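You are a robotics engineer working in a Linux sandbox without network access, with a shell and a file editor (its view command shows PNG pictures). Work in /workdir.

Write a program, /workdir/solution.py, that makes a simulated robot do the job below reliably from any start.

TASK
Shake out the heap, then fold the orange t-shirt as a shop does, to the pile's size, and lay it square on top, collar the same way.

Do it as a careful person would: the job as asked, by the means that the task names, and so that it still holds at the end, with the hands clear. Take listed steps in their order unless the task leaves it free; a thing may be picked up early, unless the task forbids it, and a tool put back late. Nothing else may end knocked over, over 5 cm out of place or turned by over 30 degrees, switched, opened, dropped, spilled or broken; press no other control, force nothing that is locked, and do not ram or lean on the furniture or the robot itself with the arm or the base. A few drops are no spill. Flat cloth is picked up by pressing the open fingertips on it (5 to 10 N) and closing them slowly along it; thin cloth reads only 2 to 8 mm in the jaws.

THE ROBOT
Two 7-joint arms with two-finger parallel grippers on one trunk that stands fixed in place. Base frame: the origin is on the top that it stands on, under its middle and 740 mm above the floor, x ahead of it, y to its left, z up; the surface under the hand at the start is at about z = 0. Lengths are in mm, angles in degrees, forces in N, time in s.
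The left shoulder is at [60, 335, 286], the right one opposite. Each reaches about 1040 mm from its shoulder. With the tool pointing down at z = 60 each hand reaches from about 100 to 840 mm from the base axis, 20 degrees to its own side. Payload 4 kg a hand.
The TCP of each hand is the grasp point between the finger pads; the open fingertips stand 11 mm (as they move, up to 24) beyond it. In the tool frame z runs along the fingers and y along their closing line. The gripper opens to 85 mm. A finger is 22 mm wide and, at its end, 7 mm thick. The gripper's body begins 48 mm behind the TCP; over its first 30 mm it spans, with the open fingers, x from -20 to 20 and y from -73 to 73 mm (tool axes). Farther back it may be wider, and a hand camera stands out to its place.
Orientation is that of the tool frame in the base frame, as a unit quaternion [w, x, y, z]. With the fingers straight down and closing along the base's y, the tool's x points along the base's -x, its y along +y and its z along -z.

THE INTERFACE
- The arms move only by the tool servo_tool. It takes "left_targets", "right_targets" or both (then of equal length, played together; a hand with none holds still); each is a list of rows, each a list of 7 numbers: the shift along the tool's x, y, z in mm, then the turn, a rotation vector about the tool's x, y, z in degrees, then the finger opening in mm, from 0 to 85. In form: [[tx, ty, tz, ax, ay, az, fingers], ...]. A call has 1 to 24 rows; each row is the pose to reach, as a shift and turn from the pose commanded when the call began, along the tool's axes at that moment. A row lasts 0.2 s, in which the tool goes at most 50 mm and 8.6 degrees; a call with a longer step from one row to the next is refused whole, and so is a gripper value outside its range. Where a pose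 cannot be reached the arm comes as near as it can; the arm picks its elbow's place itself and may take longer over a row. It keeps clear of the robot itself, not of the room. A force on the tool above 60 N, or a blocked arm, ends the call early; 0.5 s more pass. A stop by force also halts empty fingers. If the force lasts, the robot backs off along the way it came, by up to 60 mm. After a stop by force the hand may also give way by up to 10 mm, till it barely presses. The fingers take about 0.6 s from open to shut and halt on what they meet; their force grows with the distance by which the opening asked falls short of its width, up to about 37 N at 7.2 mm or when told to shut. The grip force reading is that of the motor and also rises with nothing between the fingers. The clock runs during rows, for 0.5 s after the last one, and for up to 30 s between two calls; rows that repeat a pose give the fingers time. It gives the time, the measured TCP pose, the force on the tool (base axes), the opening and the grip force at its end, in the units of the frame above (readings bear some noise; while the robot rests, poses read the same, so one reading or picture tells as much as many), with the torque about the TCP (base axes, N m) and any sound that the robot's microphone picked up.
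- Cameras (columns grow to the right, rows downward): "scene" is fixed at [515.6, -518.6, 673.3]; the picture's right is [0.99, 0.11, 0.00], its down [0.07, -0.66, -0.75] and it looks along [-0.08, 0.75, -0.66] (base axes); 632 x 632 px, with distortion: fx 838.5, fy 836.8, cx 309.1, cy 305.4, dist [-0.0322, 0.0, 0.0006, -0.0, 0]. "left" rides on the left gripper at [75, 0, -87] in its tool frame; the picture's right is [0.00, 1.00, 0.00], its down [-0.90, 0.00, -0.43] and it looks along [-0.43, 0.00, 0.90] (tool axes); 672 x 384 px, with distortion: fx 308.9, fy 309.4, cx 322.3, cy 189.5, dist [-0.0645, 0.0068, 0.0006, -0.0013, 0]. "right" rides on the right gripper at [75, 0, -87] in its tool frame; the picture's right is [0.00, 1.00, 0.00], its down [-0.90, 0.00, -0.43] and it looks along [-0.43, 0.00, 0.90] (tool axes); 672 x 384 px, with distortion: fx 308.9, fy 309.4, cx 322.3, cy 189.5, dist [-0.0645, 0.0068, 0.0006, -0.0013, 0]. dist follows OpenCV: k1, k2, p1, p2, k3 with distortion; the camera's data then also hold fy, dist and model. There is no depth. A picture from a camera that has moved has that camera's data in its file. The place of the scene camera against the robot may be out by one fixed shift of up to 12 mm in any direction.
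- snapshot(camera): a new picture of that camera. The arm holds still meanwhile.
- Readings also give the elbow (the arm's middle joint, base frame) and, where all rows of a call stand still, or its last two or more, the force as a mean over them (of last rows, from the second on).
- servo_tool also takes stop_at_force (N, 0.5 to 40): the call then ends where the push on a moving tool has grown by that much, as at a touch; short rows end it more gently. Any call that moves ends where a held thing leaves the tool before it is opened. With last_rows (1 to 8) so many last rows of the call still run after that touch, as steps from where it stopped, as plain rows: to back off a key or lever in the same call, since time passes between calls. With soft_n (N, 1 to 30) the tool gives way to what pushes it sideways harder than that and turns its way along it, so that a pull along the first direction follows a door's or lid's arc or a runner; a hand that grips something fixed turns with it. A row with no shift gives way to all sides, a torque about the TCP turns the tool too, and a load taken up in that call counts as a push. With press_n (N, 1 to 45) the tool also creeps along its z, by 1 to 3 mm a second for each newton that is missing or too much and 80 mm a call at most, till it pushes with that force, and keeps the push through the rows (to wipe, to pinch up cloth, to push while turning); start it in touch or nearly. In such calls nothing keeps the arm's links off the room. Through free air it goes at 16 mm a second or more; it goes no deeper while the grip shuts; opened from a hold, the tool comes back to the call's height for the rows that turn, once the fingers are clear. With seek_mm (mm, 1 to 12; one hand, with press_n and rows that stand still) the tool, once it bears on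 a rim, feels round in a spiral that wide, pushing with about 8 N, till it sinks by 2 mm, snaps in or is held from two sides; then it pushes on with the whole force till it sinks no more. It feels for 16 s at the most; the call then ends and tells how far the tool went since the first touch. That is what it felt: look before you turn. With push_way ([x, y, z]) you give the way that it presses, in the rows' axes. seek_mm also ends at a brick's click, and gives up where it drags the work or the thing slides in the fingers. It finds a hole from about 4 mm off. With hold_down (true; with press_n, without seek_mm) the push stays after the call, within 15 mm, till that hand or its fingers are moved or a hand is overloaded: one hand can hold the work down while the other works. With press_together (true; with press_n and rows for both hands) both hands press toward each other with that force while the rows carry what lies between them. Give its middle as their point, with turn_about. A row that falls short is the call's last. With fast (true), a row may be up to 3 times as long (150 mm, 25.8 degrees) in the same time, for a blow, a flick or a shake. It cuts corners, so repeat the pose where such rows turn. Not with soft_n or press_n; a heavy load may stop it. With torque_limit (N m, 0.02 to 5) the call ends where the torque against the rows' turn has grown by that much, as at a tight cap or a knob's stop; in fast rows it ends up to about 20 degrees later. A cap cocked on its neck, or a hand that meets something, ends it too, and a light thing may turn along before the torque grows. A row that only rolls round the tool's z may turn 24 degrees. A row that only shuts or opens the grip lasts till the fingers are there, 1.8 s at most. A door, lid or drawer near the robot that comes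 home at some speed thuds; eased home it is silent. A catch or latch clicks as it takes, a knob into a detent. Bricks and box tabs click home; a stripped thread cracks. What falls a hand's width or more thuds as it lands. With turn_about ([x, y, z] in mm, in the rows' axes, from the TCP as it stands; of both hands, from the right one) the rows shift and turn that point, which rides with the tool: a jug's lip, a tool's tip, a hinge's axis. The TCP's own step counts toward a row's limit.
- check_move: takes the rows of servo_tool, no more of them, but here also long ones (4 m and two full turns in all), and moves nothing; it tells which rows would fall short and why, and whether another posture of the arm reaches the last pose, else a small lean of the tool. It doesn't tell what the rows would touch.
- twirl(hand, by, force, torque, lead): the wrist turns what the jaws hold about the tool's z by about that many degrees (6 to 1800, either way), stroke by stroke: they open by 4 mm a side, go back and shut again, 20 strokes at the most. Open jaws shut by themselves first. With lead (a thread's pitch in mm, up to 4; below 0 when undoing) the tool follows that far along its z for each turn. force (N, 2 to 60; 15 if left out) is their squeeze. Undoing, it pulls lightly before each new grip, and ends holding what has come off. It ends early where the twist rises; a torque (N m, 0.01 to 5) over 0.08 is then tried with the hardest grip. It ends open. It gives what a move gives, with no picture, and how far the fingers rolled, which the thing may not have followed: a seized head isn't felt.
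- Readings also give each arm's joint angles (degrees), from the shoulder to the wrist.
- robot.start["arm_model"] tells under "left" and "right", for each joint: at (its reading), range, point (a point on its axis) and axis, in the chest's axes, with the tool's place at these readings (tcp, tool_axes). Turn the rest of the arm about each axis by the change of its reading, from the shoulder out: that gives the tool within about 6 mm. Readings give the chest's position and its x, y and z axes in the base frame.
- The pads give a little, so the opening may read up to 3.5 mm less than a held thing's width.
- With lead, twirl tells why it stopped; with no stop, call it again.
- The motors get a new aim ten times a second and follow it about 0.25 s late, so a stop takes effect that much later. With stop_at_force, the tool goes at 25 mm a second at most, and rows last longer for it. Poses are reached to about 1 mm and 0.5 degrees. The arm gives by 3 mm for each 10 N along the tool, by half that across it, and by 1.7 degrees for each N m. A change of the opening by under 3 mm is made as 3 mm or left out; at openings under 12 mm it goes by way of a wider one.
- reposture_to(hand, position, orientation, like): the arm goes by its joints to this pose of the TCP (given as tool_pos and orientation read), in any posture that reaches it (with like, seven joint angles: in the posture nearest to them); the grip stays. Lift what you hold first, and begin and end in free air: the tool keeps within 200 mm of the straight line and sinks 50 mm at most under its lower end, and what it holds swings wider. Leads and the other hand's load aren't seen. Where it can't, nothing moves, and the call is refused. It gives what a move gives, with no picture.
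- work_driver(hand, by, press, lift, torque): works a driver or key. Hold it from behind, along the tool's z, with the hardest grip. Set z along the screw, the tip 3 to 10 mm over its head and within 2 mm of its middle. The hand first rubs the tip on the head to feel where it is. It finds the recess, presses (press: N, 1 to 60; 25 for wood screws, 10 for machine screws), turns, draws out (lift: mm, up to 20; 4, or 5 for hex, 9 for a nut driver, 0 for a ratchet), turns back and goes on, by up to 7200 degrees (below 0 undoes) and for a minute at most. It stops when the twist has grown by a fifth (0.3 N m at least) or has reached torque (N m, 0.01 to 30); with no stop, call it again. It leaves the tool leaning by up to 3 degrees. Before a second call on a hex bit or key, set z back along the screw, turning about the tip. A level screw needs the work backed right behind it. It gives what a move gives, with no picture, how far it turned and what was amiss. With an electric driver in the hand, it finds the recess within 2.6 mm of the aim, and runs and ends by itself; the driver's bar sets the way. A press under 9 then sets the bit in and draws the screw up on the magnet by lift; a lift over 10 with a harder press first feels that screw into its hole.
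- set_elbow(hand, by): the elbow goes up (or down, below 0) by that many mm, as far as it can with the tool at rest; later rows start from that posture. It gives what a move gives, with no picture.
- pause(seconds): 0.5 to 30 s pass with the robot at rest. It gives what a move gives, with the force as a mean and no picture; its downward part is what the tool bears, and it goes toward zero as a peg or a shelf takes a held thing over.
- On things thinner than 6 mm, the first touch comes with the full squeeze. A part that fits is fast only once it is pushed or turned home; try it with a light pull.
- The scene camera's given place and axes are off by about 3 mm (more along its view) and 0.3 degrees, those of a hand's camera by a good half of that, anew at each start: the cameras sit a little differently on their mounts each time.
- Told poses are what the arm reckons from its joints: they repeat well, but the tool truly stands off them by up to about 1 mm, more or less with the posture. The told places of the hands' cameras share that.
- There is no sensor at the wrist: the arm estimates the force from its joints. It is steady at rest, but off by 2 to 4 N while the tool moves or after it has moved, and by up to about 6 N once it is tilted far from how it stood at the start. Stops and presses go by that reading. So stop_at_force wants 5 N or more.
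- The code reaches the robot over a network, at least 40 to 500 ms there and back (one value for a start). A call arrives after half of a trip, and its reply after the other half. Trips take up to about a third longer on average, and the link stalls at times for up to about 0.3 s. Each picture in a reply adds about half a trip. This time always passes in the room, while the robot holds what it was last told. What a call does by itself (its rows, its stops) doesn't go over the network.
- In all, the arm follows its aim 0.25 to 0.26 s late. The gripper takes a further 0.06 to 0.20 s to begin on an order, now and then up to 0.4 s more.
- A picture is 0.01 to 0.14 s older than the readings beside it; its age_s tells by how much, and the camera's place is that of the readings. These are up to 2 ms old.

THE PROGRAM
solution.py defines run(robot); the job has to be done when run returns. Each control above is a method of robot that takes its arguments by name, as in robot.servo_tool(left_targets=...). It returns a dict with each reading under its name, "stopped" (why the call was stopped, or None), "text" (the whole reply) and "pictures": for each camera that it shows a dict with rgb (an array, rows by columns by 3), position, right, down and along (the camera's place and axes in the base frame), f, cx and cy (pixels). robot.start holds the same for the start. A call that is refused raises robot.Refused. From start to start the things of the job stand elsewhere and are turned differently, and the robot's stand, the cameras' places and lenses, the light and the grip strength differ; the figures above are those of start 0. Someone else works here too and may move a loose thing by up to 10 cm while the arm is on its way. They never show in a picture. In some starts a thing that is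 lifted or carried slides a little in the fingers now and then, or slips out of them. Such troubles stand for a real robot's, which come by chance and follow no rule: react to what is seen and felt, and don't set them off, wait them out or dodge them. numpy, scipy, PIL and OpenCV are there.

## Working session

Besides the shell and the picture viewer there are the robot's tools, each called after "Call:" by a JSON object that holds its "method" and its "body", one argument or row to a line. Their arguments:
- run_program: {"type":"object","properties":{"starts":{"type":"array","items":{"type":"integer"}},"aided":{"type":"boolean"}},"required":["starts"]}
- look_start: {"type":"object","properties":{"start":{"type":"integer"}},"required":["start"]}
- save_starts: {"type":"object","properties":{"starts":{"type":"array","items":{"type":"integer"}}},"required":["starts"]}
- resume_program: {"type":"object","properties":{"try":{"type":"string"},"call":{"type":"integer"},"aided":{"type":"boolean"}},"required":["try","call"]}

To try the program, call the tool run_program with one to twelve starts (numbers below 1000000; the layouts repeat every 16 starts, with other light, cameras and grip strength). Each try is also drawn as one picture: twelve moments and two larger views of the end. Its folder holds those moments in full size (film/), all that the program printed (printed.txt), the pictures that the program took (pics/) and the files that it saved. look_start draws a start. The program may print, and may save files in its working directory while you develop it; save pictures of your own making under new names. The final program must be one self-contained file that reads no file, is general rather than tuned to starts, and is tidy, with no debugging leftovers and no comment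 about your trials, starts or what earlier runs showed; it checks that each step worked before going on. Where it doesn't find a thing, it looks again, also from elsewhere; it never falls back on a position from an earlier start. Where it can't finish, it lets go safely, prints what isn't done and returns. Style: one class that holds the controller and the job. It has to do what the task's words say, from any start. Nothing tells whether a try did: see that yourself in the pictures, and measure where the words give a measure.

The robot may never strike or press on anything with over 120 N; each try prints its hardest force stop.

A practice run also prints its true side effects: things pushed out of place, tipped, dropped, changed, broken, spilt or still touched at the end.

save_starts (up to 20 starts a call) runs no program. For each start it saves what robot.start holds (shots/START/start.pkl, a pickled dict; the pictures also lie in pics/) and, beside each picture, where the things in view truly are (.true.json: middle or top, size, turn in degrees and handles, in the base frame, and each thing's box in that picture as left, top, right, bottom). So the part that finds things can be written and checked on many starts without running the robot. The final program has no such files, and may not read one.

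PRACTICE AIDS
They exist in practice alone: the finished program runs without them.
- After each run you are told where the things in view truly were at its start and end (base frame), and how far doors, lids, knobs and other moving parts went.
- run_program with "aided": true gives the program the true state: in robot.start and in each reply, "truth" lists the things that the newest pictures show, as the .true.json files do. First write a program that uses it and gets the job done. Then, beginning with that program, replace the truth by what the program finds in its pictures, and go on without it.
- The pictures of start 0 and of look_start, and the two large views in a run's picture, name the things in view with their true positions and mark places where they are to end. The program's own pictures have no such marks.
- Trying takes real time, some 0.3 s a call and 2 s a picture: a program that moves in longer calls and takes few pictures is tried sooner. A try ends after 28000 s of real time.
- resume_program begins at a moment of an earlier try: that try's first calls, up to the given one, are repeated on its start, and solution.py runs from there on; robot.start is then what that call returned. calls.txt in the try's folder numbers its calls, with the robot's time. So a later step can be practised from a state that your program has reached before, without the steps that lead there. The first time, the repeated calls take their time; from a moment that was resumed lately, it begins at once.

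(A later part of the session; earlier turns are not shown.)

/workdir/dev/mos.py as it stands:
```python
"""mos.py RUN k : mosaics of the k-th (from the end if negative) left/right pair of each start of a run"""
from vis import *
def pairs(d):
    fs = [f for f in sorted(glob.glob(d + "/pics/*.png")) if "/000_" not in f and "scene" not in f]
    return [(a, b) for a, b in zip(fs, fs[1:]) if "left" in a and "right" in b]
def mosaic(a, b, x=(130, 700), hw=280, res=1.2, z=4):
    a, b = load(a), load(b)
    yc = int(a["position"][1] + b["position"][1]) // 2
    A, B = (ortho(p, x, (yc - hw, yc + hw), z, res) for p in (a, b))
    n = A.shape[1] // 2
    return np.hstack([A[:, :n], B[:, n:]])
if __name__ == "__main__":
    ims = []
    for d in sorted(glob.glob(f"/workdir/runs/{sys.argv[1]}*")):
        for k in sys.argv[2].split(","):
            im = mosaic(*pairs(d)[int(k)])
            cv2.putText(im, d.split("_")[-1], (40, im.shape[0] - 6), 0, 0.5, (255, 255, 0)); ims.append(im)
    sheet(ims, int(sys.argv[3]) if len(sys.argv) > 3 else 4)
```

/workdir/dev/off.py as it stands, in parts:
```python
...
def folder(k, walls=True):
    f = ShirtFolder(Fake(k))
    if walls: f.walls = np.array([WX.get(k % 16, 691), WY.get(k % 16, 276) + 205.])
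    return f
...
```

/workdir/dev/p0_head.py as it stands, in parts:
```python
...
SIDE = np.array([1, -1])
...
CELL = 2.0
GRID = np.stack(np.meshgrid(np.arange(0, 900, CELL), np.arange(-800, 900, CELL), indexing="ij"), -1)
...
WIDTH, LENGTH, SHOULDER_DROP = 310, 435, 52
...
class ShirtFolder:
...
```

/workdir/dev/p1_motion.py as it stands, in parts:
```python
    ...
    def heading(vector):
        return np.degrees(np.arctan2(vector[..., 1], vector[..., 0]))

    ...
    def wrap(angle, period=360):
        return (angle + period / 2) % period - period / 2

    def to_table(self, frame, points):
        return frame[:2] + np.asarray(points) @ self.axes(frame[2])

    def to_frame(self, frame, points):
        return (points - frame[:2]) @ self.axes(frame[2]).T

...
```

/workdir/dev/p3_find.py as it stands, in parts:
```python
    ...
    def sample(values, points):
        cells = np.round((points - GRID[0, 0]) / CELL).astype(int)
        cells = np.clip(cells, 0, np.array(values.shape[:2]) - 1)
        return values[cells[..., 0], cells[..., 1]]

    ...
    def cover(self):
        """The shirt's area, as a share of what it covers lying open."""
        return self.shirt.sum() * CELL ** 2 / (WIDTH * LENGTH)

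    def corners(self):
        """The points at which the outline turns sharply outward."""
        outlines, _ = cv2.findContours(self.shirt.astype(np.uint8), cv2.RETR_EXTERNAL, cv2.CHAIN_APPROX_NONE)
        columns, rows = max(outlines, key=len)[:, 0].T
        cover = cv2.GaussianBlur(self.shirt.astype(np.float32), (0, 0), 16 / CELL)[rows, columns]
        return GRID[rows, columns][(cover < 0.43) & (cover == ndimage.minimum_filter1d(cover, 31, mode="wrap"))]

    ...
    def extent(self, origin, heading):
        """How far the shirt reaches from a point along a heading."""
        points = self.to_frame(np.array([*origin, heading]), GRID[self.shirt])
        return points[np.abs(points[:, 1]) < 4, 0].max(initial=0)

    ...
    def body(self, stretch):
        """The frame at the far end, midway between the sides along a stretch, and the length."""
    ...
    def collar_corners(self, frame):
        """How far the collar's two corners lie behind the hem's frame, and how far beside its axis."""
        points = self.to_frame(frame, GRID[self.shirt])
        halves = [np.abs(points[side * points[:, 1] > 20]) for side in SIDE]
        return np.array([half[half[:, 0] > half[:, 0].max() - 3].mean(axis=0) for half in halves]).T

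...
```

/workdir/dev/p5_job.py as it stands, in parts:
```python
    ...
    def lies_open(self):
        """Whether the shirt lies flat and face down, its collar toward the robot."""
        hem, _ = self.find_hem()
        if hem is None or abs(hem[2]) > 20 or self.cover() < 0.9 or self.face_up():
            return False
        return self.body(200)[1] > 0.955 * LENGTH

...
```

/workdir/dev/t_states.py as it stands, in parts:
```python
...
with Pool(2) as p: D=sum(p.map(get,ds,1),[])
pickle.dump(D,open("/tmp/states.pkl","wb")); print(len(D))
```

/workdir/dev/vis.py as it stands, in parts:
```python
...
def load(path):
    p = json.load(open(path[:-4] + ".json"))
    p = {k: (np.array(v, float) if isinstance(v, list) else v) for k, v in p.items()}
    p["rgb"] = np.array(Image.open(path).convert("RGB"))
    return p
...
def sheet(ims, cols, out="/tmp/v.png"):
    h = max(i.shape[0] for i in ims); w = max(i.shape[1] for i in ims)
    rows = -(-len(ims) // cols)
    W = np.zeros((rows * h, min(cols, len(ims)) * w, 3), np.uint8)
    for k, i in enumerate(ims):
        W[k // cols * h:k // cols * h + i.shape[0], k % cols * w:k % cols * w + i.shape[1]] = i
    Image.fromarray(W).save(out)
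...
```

View /tmp/v.png

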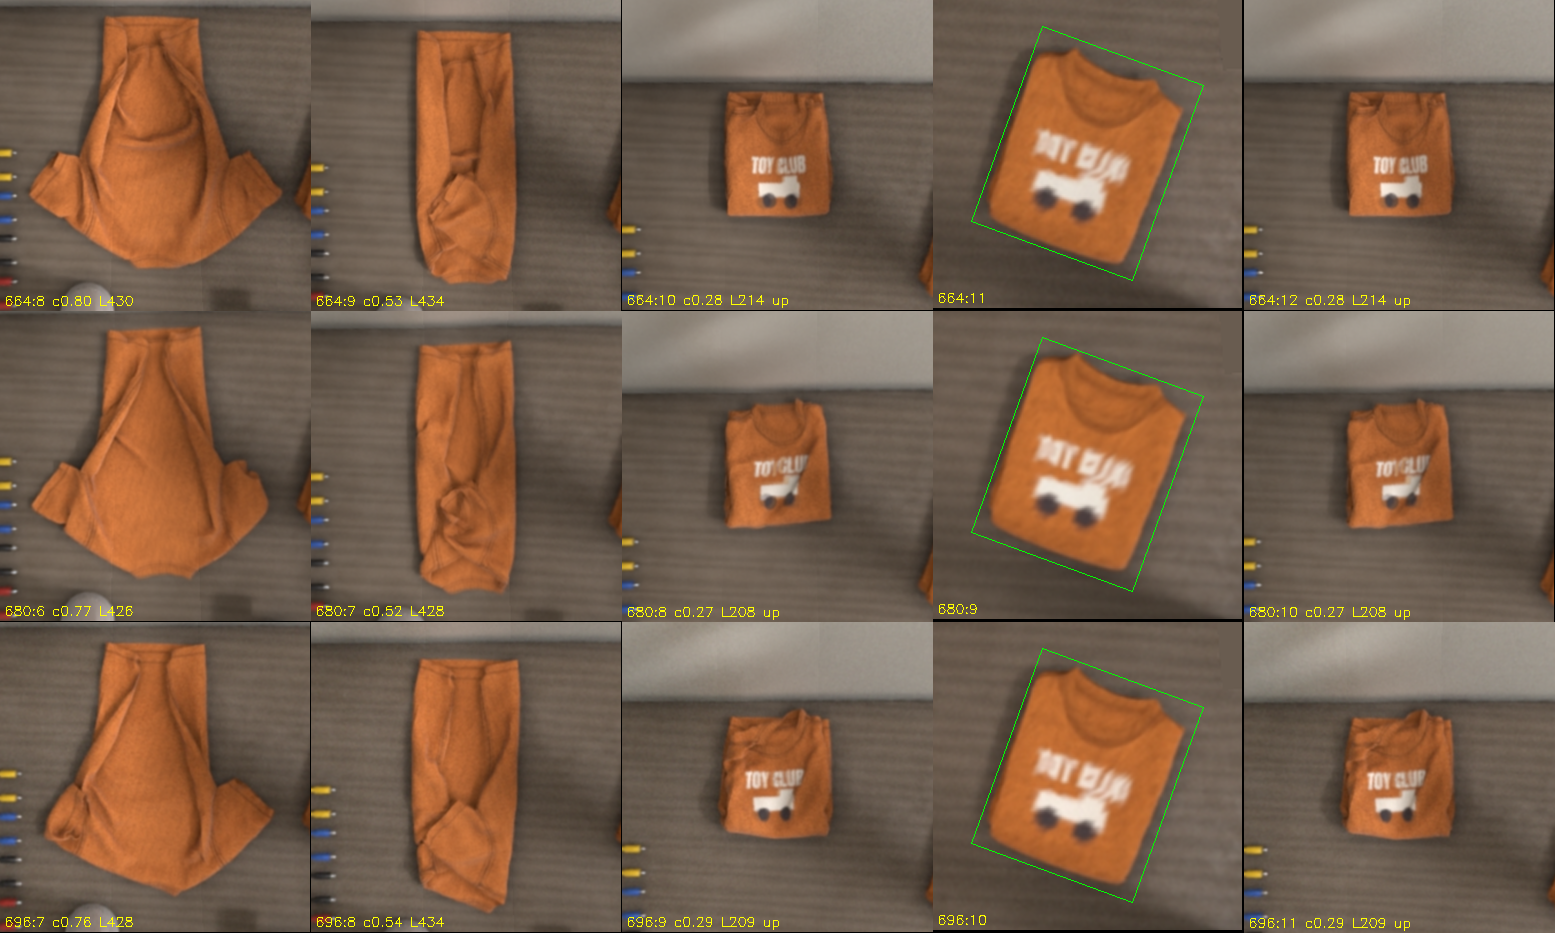

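```bash
cd /workdir/dev; Z=1.15 python3 seq.py 039 696 5 "L[2:9]"
```

```text
(no output)
```

View /tmp/v.png

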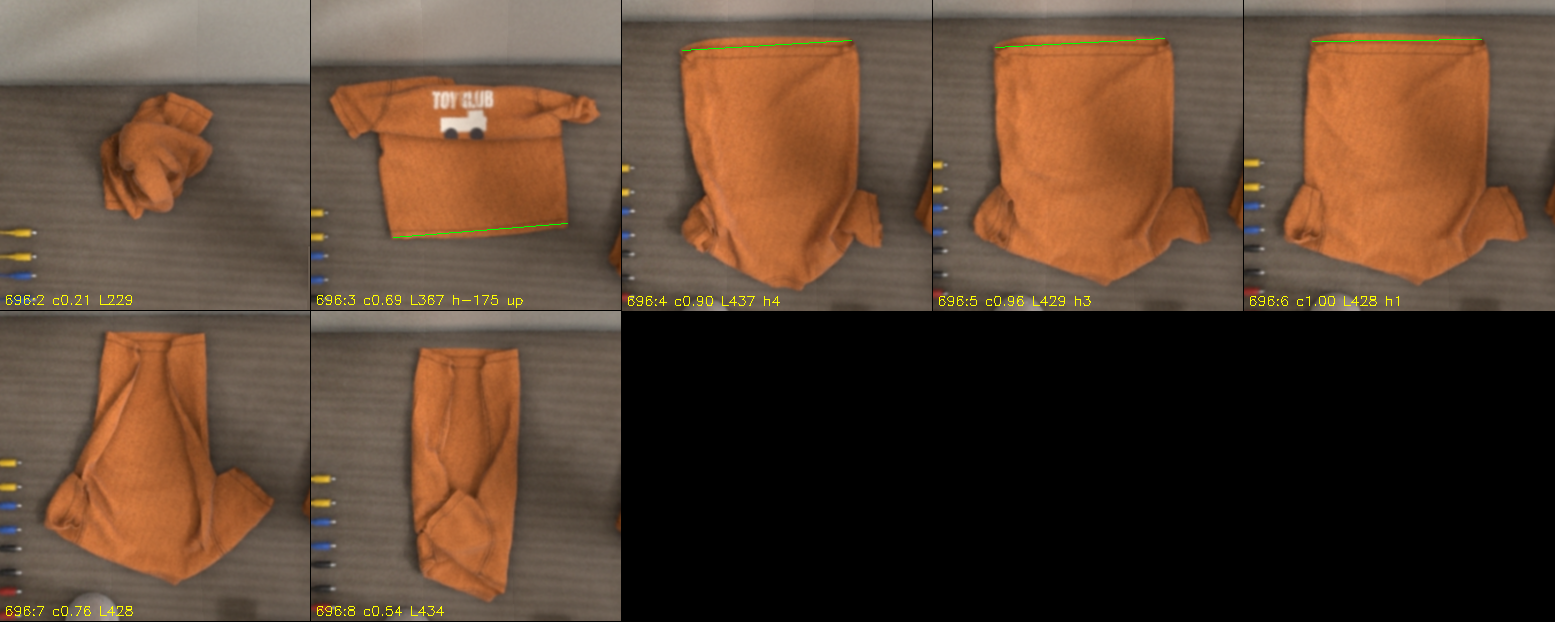

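```bash
cd /workdir/dev; cat > t_cc.py <<'E'
from off import *
from multiprocessing import Pool
D=pickle.load(open("/tmp/states.pkl","rb"))
def get(x):
    name,k,look,bits,place,im,up=x
    f=folder(k); f.place=place; f.shirt=np.unpackbits(bits)[:f.shirt.size].reshape(f.shirt.shape).astype(bool); f.face_up=lambda: up
    if f.cover()<0.88 or not f.lies_open(): return None
    fr,ln=f.body(200)
    P=f.to_frame(fr,GRID[f.shirt])
    w=[np.ptp(P[P[:,0]<-ln+d,1]) for d in (10,15,20)]
    e=[f.extent(f.to_table(fr,[0,t]),fr[2]+180) for t in (50,-50)]
    return name,k,look,ln,w,e,f.collar_corners(fr),im
with Pool(2) as p: R=[r for r in p.map(get,D) if r]
pickle.dump(R,open("/tmp/cc.pkl","wb"))
R.sort(key=lambda r:-abs(r[5][0]-r[5][1]))
print(len(R))
ims=[]
for r in R[:21]:
    print(r[0],r[2],round(r[3]),np.round(r[4]),np.round(r[5]),np.round(r[6]).ravel())
    im=r[7].copy(); cv2.putText(im,f"{r[1]}:{r[2]} {r[5][0]:.0f} {r[5][1]:.0f} w{r[4][1]:.0f}",(4,262),0,0.45,(255,255,0)); ims.append(im)
print(np.percentile([min(r[5]) for r in R],[0,1,2,5,10,25,50]),np.percentile([r[4][1] for r in R],[0,1,2,5,10,25,50]))
sheet(ims,7)
E
time python3 t_cc.py
```

```text
172
031_start344 4 430 [62. 78. 92.] [390. 430.] [407. 428.  22.  46.]
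026_start199 5 437 [ 72.  86. 110.] [403. 437.] [417. 436.  22.  52.]
026_start199 4 443 [ 70.  90. 106.] [411. 441.] [431. 441.  21.  42.]
039_start696 6 428 [ 42.  74. 102.] [400. 428.] [405. 426.  24.  49.]
031_start376 5 431 [ 88. 110. 126.] [404. 431.] [417. 429.  23.  40.]
019_start141 4 435 [ 84. 100. 122.] [408. 435.] [427. 434.  22.  47.]
032_start536 4 441 [ 78.  94. 110.] [414. 441.] [427. 440.  22.  49.]
039_start665 4 440 [ 86. 100. 124.] [414. 440.] [433. 439.  23.  47.]
019_start145 4 439 [ 82. 102. 114.] [413. 439.] [429. 438.  22.  51.]
024_start162 4 440 [ 78.  94. 114.] [414. 440.] [429. 439.  22.  44.]
031_start376 4 428 [ 96. 116. 134.] [404. 428.] [419. 427.  22.  45.]
032_start536 5 434 [ 76.  94. 112.] [410. 434.] [417. 433.  23.  53.]
032_start568 4 438 [ 80.  94. 112.] [410. 434.] [433. 436.  22.  39.]
026_start200 4 429 [ 30.  72. 104.] [405. 429.] [409. 427.  24.  51.]
033_start641 4 440 [ 86. 106. 132.] [417. 440.] [431. 439.  22.  51.]
018_start136 4 432 [ 68.  88. 116.] [408. 432.] [417. 431.  22.  46.]
033_start641 5 439 [ 40. 104. 128.] [416. 439.] [426. 438.  24.  55.]
019_start152 4 425 [ 72.  86. 106.] [402. 425.] [408. 424.  24.  48.]
032_start568 6 426 [ 44.  92. 120.] [401. 424.] [410. 425.  24.  42.]
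032_start568 5 428 [ 62. 100. 132.] [404. 427.] [415. 426.  25.  40.]
024_start169 4 437 [ 92. 106. 130.] [415. 437.] [428. 436.  27.  45.]
[390.22345589 396.85431007 399.25569805 403.43950645 406.26832108
 414.93523362 423.93356811] [ 69.98458026  73.50304069  78.08388489  89.12092339  96.3983763
 113.50305792 123.99844994]
real	1m23.831s
user	2m26.357s
sys	0m1.894s
```

View /tmp/v.png

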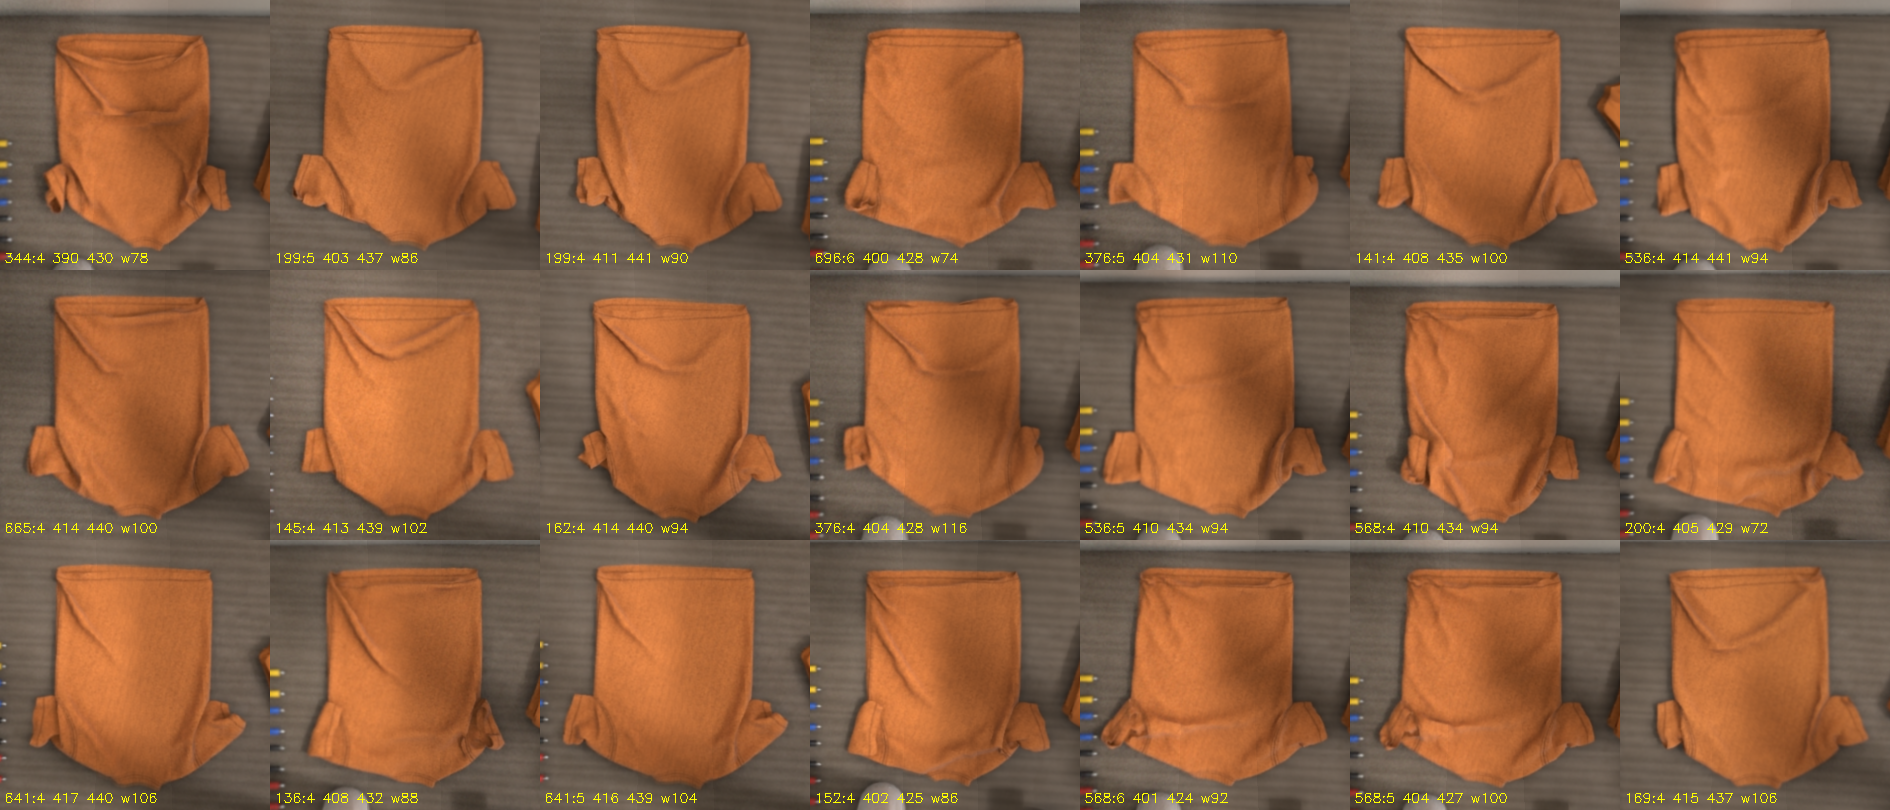

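```bash
cd /workdir/dev; cat > t_hem2.py <<'E'
from off import *
from multiprocessing import Pool
D=pickle.load(open("/tmp/states.pkl","rb"))
def get(x):
    name,k,look,bits,place,im,up=x
    self=f=folder(k); f.place=place; f.shirt=np.unpackbits(bits)[:f.shirt.size].reshape(f.shirt.shape).astype(bool)
    C=[]
    for left, right in permutations(self.corners(), 2):
        half = np.linalg.norm(left - right) / 2
        if not 0.7 < 2 * half / WIDTH < 1.15: continue
        frame = np.array([*(left + right) / 2, self.wrap(self.heading(left - right) - 90)])
        fits = []
        for beyond in (-18, 18):
            rim = [np.linspace([beyond, -half + 20], [beyond, half - 20], 20)]
            rim += [np.linspace([-20, t], [-140, t], 10) for t in SIDE * (WIDTH / 2 - 4 + 2 * beyond)]
            fits.append(self.sample(self.shirt, self.to_table(frame, np.concatenate(rim))) == (beyond < 0))
        C.append((np.mean(fits),2*half/WIDTH,frame,left,right))
    return f.cover(),sorted(C,key=lambda c:-c[0])
with Pool(2) as p: R=p.map(get,D)
pickle.dump(R,open("/tmp/hems.pkl","wb"))
E
time python3 t_hem2.py; cat > t_hem3.py <<'E'
from off import *
D=pickle.load(open("/tmp/states.pkl","rb")); R=pickle.load(open("/tmp/hems.pkl","rb")); O=pickle.load(open("/tmp/cc.pkl","rb"))
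ims=[]
for x,(cov,C) in zip(D,R):
    name,k,look,bits,m,im,up=x
    ok=[c for c in C if c[0]>0.89 and .85<c[1]<1.07]
    if ok: continue
    c=[c for c in C if c[0]>0.7 and abs(c[2][2])>130]
    if not c: continue
    c=c[0]; im=im.copy(); px=lambda p:(int(135-(p[1]-m[1])/2),int(135-(p[0]-m[0])/2))
    cv2.line(im,px(c[3]),px(c[4]),(0,255,0)); cv2.putText(im,f"{k}:{look} f{c[0]:.2f} w{c[1]:.2f} h{c[2][2]:.0f} c{cov:.2f}",(2,262),0,0.45,(255,255,0)); ims.append((c[0],im))
print(len(ims)); ims.sort(key=lambda a:-a[0]); sheet([cv2.resize(i,None,fx=.85,fy=.85,interpolation=cv2.INTER_AREA) for _,i in ims[:40]],8)
E
python3 t_hem3.py
```

```text
159
real	0m9.691s
user	0m14.850s
sys	0m1.815s
```

View /tmp/v.png

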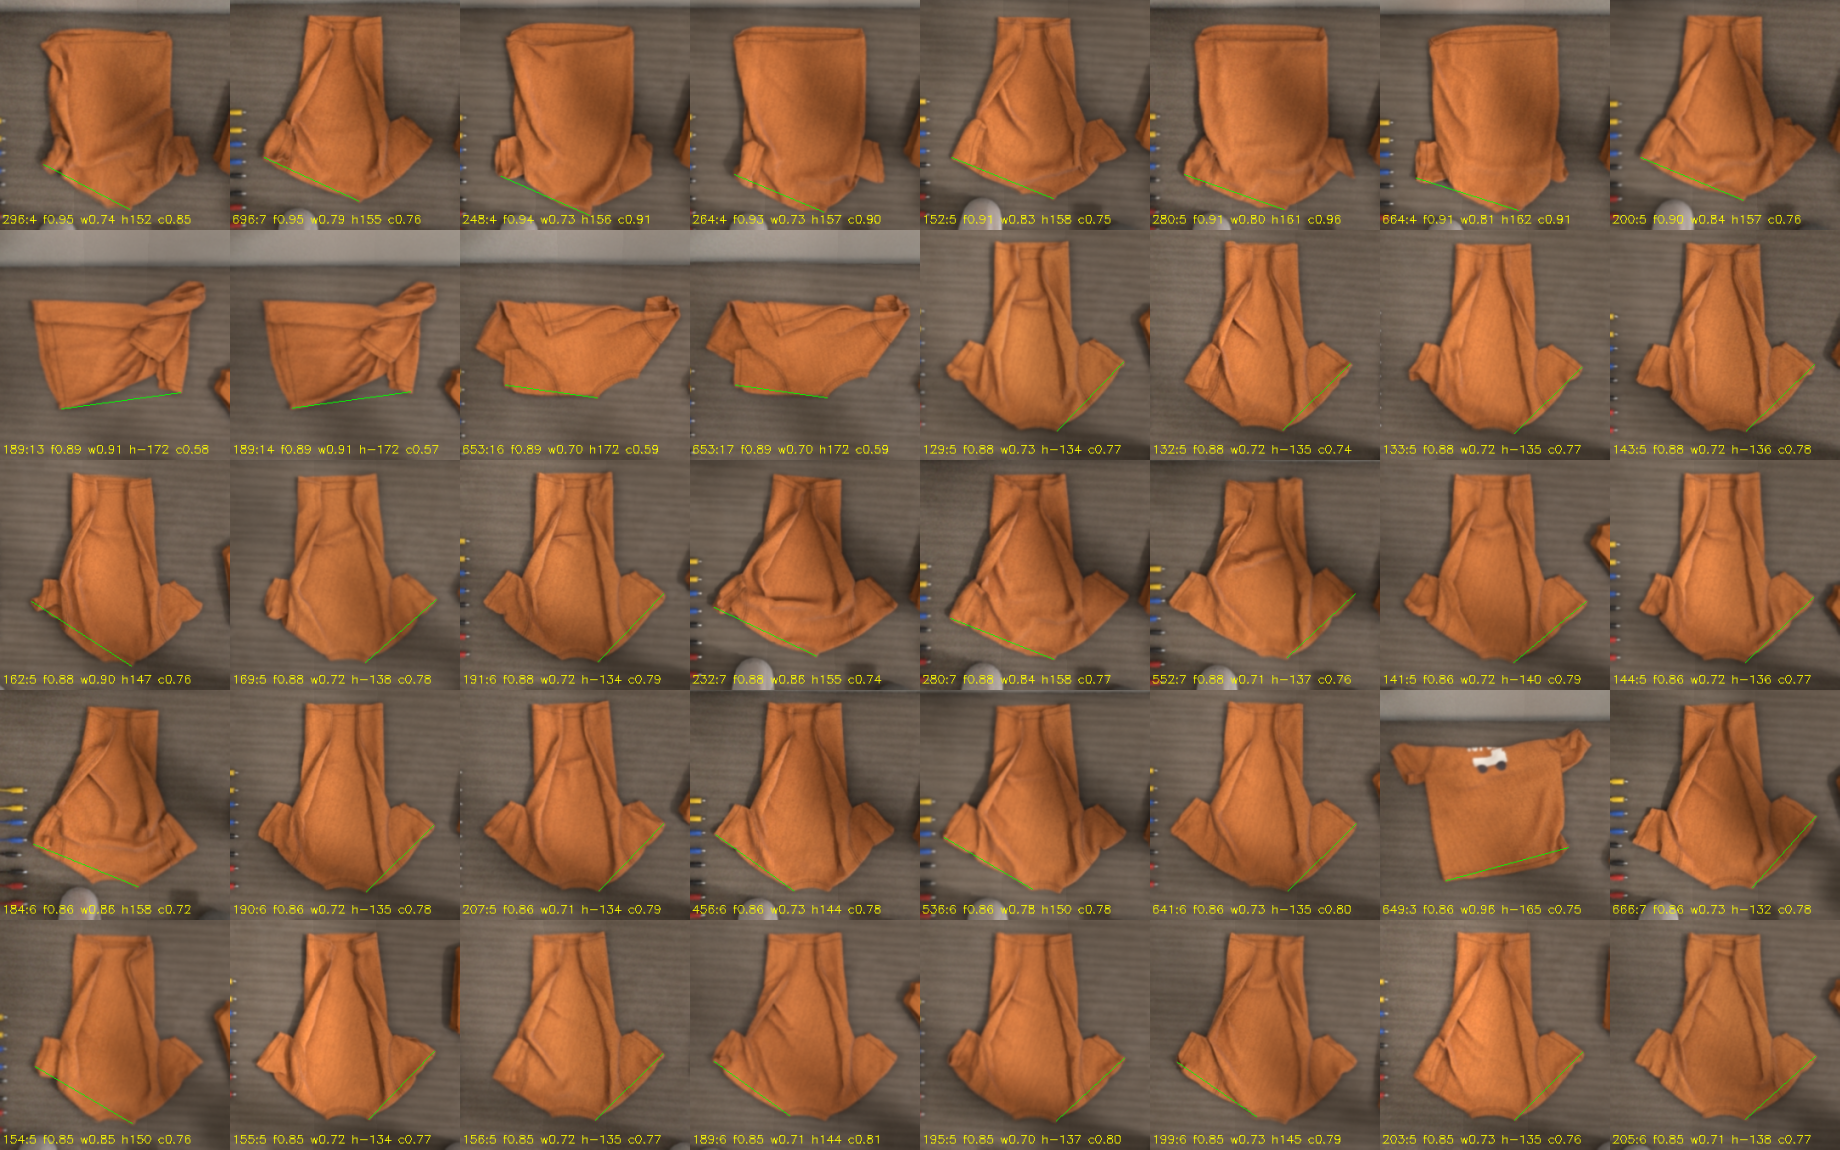

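```bash
cd /workdir/dev; cat > t_hem3.py <<'E'
from off import *
D=pickle.load(open("/tmp/states.pkl","rb")); R=pickle.load(open("/tmp/hems.pkl","rb"))
ims=[]
for x,(cov,C) in zip(D,R):
    name,k,look,bits,m,im,up=x
    ok=[c for c in C if c[0]>0.89 and .85<c[1]<1.07]
    if ok: continue
    P=GRID[np.unpackbits(bits)[:GRID[...,0].size].reshape(GRID.shape[:2]).astype(bool)]
    far=P[(P[:,0]>P[:,0].max()-110)&(P[:,0]<P[:,0].max()-30)]
    if np.ptp(P[:,0])>400 and 140<np.ptp(far[:,1])<260: continue
    c=[c for c in C if .8<c[1]<1.1]
    im=im.copy(); px=lambda p:(int(135-(p[1]-m[1])/2),int(135-(p[0]-m[0])/2))
    if not c: continue
    c=c[0]
    cv2.line(im,px(c[3]),px(c[4]),(0,255,0)); cv2.putText(im,f"{k}:{look} f{c[0]:.2f} w{c[1]:.2f} h{c[2][2]:.0f} c{cov:.2f}",(2,262),0,0.45,(255,255,0)); ims.append((cov,im))
print(len(ims)); ims.sort(key=lambda a:-a[0]); sheet([cv2.resize(i,None,fx=.85,fy=.85,interpolation=cv2.INTER_AREA) for _,i in ims[:40]],8)
E
python3 t_hem3.py
```

```text
54
```

View /tmp/v.png

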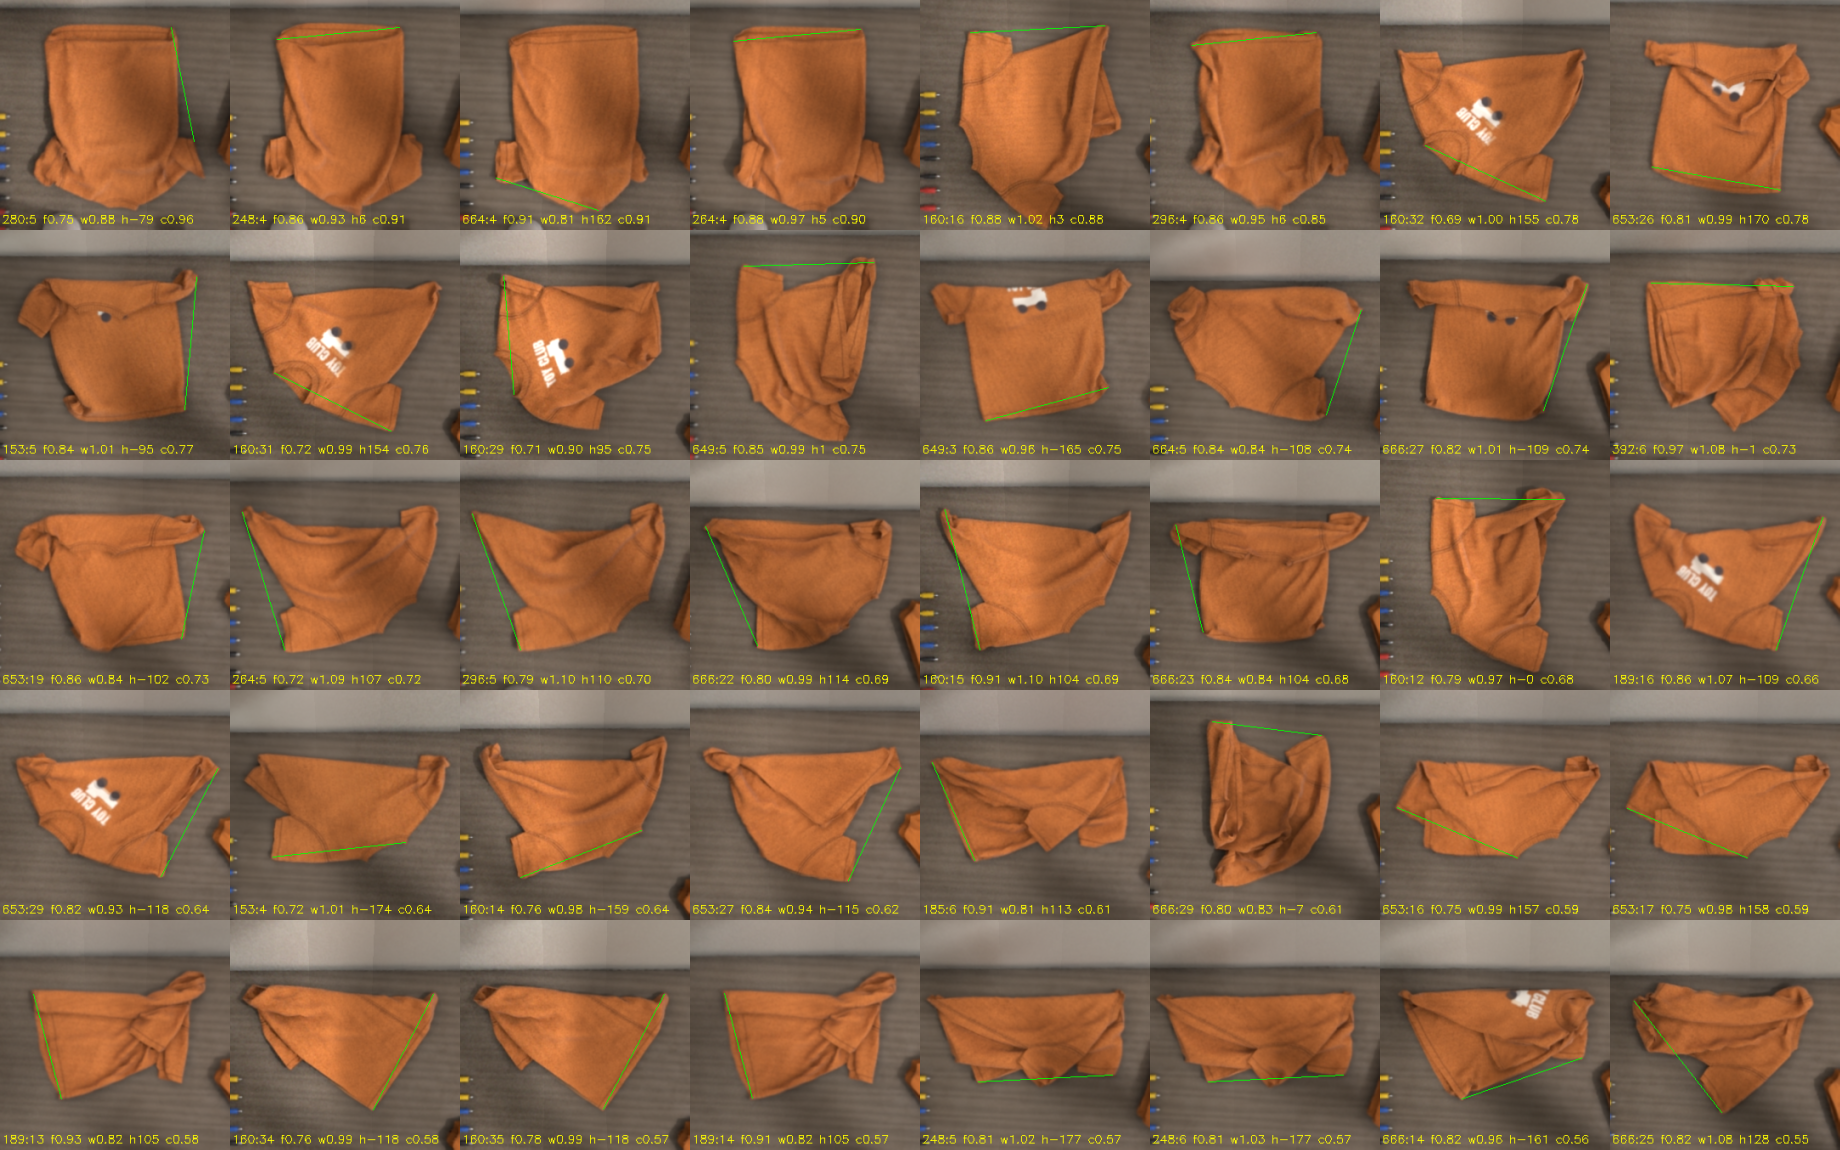

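```bash
cd /workdir/dev; cat > t_hem4.py <<'E'
from off import *
import sys
from multiprocessing import Pool
D=pickle.load(open("/tmp/states.pkl","rb")); R=pickle.load(open("/tmp/hems.pkl","rb"))
A=ShirtFolder.axes
def cands(P,depth,W=300):
    out=[]
    for h in range(-180,180,3):
        s,t=A(h)@P.T
        area=int(depth*W/CELL**2)
        idx=np.argpartition(-s,area)[:area]
        ms,mt=s[idx].mean(),t[idx].mean()
        fit=np.mean((np.abs(s[idx]-ms)<depth/2)&(np.abs(t[idx]-mt)<W/2))
        out.append((fit,np.array([*np.array([ms+depth/2,mt])@A(h),h])))
    return max(out,key=lambda c:c[0])
def get(a):
    x,(cov,C)=a
    name,k,look,bits,m,im,up=x
    ok=[c for c in C if c[0]>0.89 and .85<c[1]<1.07]
    P=GRID[np.unpackbits(bits)[:GRID[...,0].size].reshape(GRID.shape[:2]).astype(bool)]
    far=P[(P[:,0]>P[:,0].max()-110)&(P[:,0]<P[:,0].max()-30)]
    if np.ptp(P[:,0])>400 and 140<np.ptp(far[:,1])<260: return None
    return k,look,m,im,cov,ok[0][2] if ok else None,{d:cands(P,d) for d in (100,130,160)}
with Pool(2) as p: Q=[q for q in p.map(get,list(zip(D,R))) if q]
pickle.dump(Q,open("/tmp/hem4.pkl","wb")); print(len(Q))
E
time python3 t_hem4.py; cat > t_hem5.py <<'E'
from off import *
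import sys
Q=pickle.load(open("/tmp/hem4.pkl","rb")); d=int(sys.argv[1]); lo=int(sys.argv[2])
f=folder(0)
Q.sort(key=lambda q:q[6][d][0])
print([(round(q[6][d][0],3),"o" if q[5] is not None else "-") for q in Q[:130]])
ims=[]
for k,look,m,im,cov,old,c in Q[lo:lo+48]:
    fit,fr=c[d]; im=im.copy(); px=lambda p:(int(135-(p[1]-m[1])/2),int(135-(p[0]-m[0])/2))
    cv2.polylines(im,[np.array([px(p) for p in f.to_table(fr,[[-d,150],[0,150],[0,-150],[-d,-150]])])],False,(0,255,0))
    cv2.putText(im,f"{k}:{look} f{fit:.3f} c{cov:.2f} "+("" if old is None else f"old{old[2]:.0f}"),(2,262),0,0.5,(255,255,0)); ims.append(cv2.resize(im,None,fx=.8,fy=.8,interpolation=cv2.INTER_AREA))
sheet(ims,8)
E
python3 t_hem5.py 130 30
```

```text
412
[(np.float64(0.767), '-'), (np.float64(0.827), '-'), (np.float64(0.827), '-'), (np.float64(0.829), '-'), (np.float64(0.829), '-'), (np.float64(0.837), '-'), (np.float64(0.838), '-'), (np.float64(0.839), '-'), (np.float64(0.84), '-'), (np.float64(0.842), '-'), (np.float64(0.844), '-'), (np.float64(0.847), '-'), (np.float64(0.848), '-'), (np.float64(0.848), 'o'), (np.float64(0.861), '-'), (np.float64(0.864), '-'), (np.float64(0.87), 'o'), (np.float64(0.876), '-'), (np.float64(0.878), 'o'), (np.float64(0.878), '-'), (np.float64(0.881), '-'), (np.float64(0.884), '-'), (np.float64(0.885), '-'), (np.float64(0.885), '-'), (np.float64(0.886), '-'), (np.float64(0.888), '-'), (np.float64(0.892), '-'), (np.float64(0.893), '-'), (np.float64(0.893), '-'), (np.float64(0.895), '-'), (np.float64(0.895), '-'), (np.float64(0.895), '-'), (np.float64(0.897), '-'), (np.float64(0.897), '-'), (np.float64(0.898), '-'), (np.float64(0.898), '-'), (np.float64(0.9), '-'), (np.float64(0.9), 'o'), (np.float64(0.9), '-'), (np.float64(0.901), '-'), (np.float64(0.902), '-'), (np.float64(0.904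), '-'), (np.float64(0.904), '-'), (np.float64(0.906), '-'), (np.float64(0.906), '-'), (np.float64(0.911), 'o'), (np.float64(0.914), '-'), (np.float64(0.915), '-'), (np.float64(0.916), '-'), (np.float64(0.919), '-'), (np.float64(0.921), '-'), (np.float64(0.923), '-'), (np.float64(0.923), 'o'), (np.float64(0.926), '-'), (np.float64(0.929), '-'), (np.float64(0.932), 'o'), (np.float64(0.932), 'o'), (np.float64(0.933), '-'), (np.float64(0.933), 'o'), (np.float64(0.934), 'o'), (np.float64(0.936), 'o'), (np.float64(0.936), 'o'), (np.float64(0.937), 'o'), (np.float64(0.937), 'o'), (np.float64(0.938), 'o'), (np.float64(0.938), 'o'), (np.float64(0.939), 'o'), (np.float64(0.94), 'o'), (np.float64(0.94), 'o'), (np.float64(0.941), 'o'), (np.float64(0.941), 'o'), (np.float64(0.941), 'o'), (np.float64(0.942), 'o'), (np.float64(0.942), 'o'), (np.float64(0.942), 'o'), (np.float64(0.942), 'o'), (np.float64(0.943), 'o'), (np.float64(0.944), 'o'), (np.float64(0.944), 'o'), (np.float64(0.944), 'o'), (np.float64(0.944), 'o'), (np.float64(0.944), 'o'), (np.float64(0.944), 'o'), (np.float64(0.944), 'o'), (np.float64(0.945), 'o'), (np.float64(0.945), 'o'), (np.float64(0.945), '-'), (np.float64(0.945), 'o'), (np.float64(0.945), 'o'), (np.float64(0.945), 'o'), (np.float64(0.945), 'o'), (np.float64(0.946), 'o'), (np.float64(0.946), 'o'), (np.float64(0.946), 'o'), (np.float64(0.946), 'o'), (np.float64(0.947), '-'), (np.float64(0.947), 'o'), (np.float64(0.947), 'o'), (np.float64(0.947), 'o'), (np.float64(0.947), 'o'), (np.float64(0.948), 'o'), (np.float64(0.948), 'o'), (np.float64(0.948), 'o'), (np.float64(0.948), 'o'), (np.float64(0.949), 'o'), (np.float64(0.949), 'o'), (np.float64(0.949), 'o'), (np.float64(0.949), 'o'), (np.float64(0.949), 'o'), (np.float64(0.949), 'o'), (np.float64(0.949), 'o'),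 (np.float64(0.949), 'o'), (np.float64(0.949), 'o'), (np.float64(0.949), 'o'), (np.float64(0.95), 'o'), (np.float64(0.95), 'o'), (np.float64(0.95), 'o'), (np.float64(0.95), 'o'), (np.float64(0.95), 'o'), (np.float64(0.95), 'o'), (np.float64(0.95), 'o'), (np.float64(0.95), 'o'), (np.float64(0.95), 'o'), (np.float64(0.951), '-'), (np.float64(0.951), 'o'), (np.float64(0.951), 'o'), (np.float64(0.951), 'o'), (np.float64(0.951), 'o'), (np.float64(0.952), 'o'), (np.float64(0.952), 'o')]
real	0m45.250s
user	1m23.369s
sys	0m1.358s
```

View /tmp/v.png

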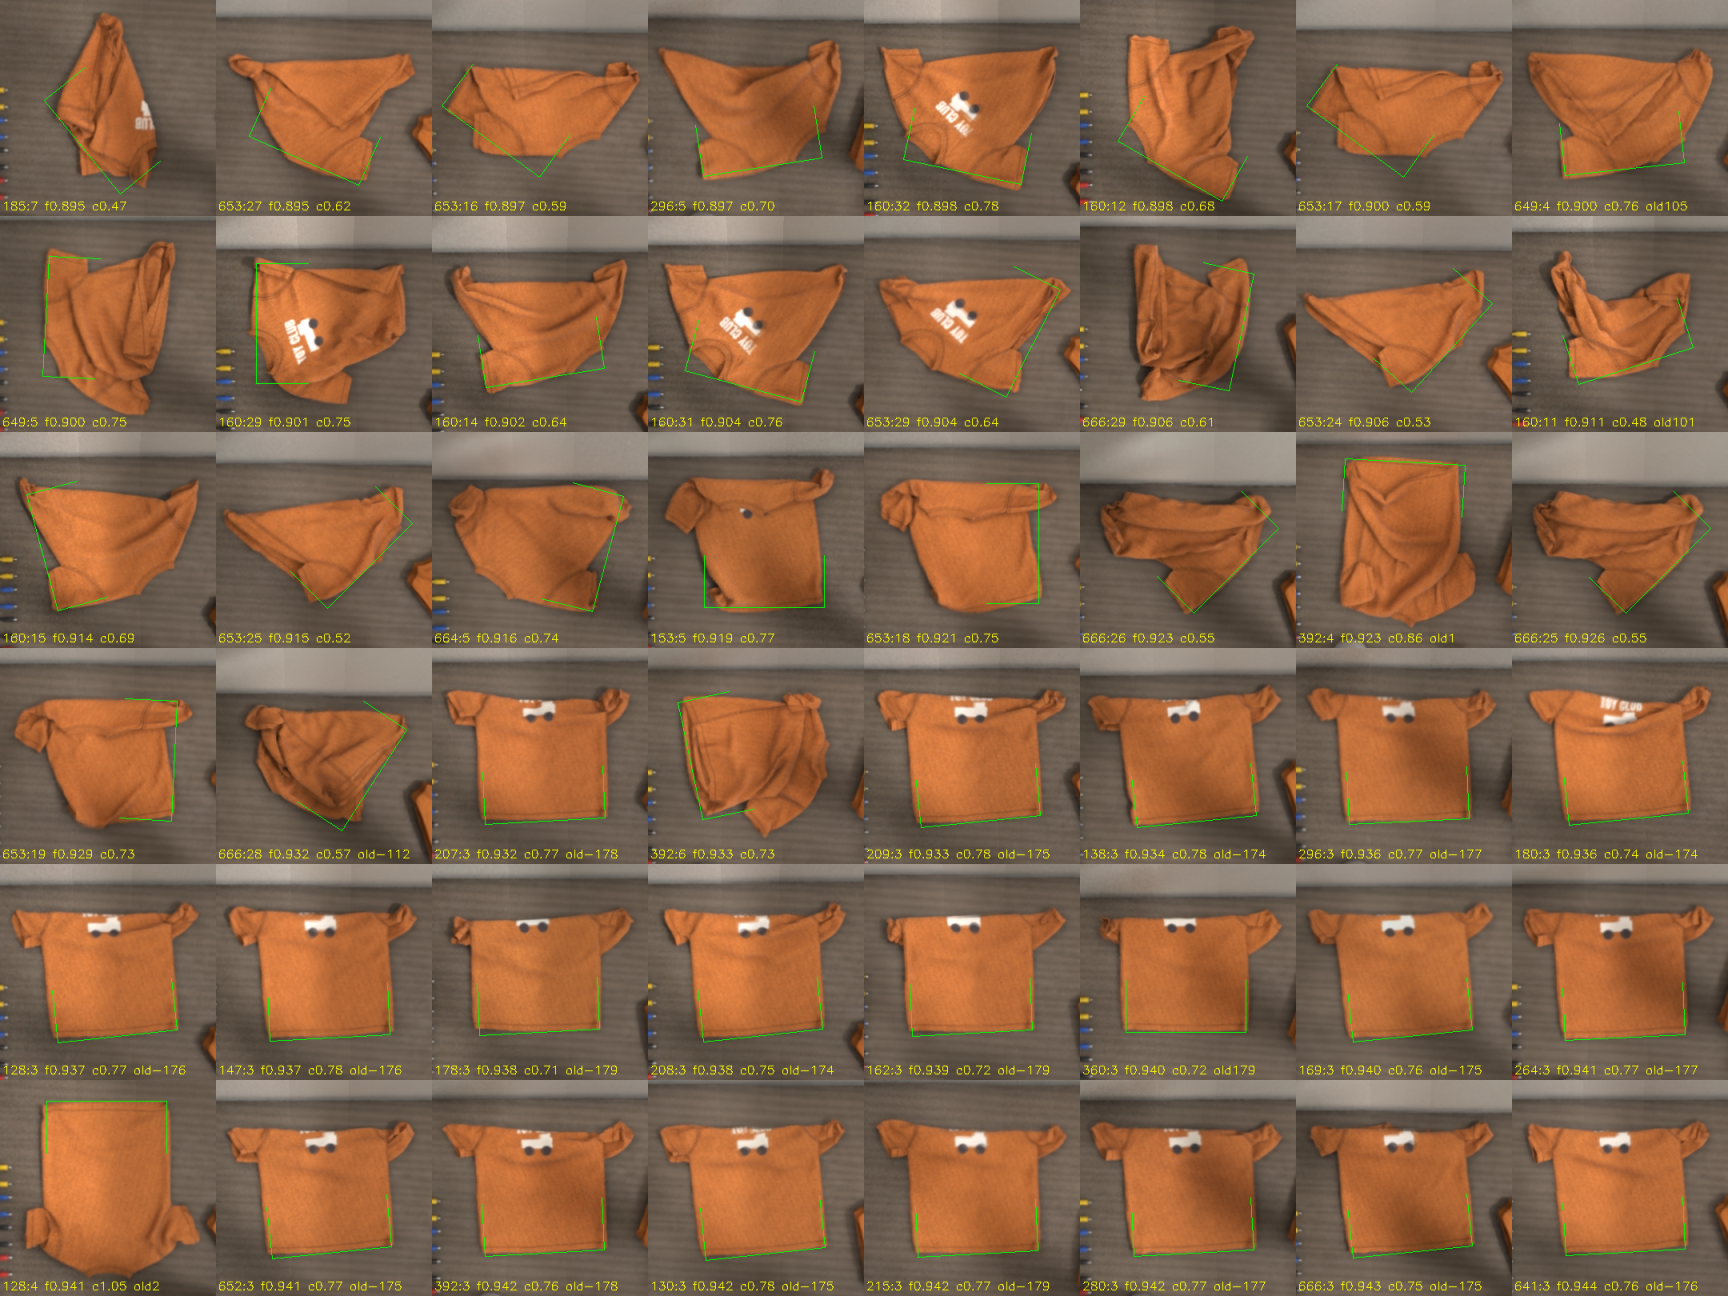

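```bash
cd /workdir/dev; sed -i 's/W=300/W=310/; s/for d in (100,130,160)/for d in (130,155,180)/' t_hem4.py; python3 t_hem4.py; sed -i 's/^print(\[.*$/for dd in (130,155,180): print(dd," ".join(f"{q[6][dd][0]*1000:.0f}"+("o" if q[5] is not None else "") for i,q in enumerate(sorted(Q,key=lambda q:q[6][dd][0])) if 25<i<70 or i>=70 and q[5] is None))/; s/150/155/g' t_hem5.py; python3 t_hem5.py 155 32
```

```text
412
130 891 896 896 898 900 900 900 900 902 903 905 905 907 907 908o 909 909 910 913 915 915 915 916o 918 921 921o 922o 923 924 924o 927 929 929 930 932 933 939o 939o 941o 942o 943o 948 949o 949o 961 964 972 975
155 892 894 894 896 896 896 898 899 899 900 901 902 902 903 904 905 908o 910 911 916o 918 920 921 921 922o 922 927o 928o 929o 929o 929o 930 933 933 934 935 936 937 937 941o 941o 944o 952 954o 960 960 970 982
180 887 888 889 890 890 892 892 892 893 893 893o 894 895 897 898 899 899 900 904 904o 906 910 911o 912o 920 921o 922o 923o 923 923 925 927 930o 930o 930o 933o 935o 936 936 937o 937 938 938 940 954 958 960 971 976
```

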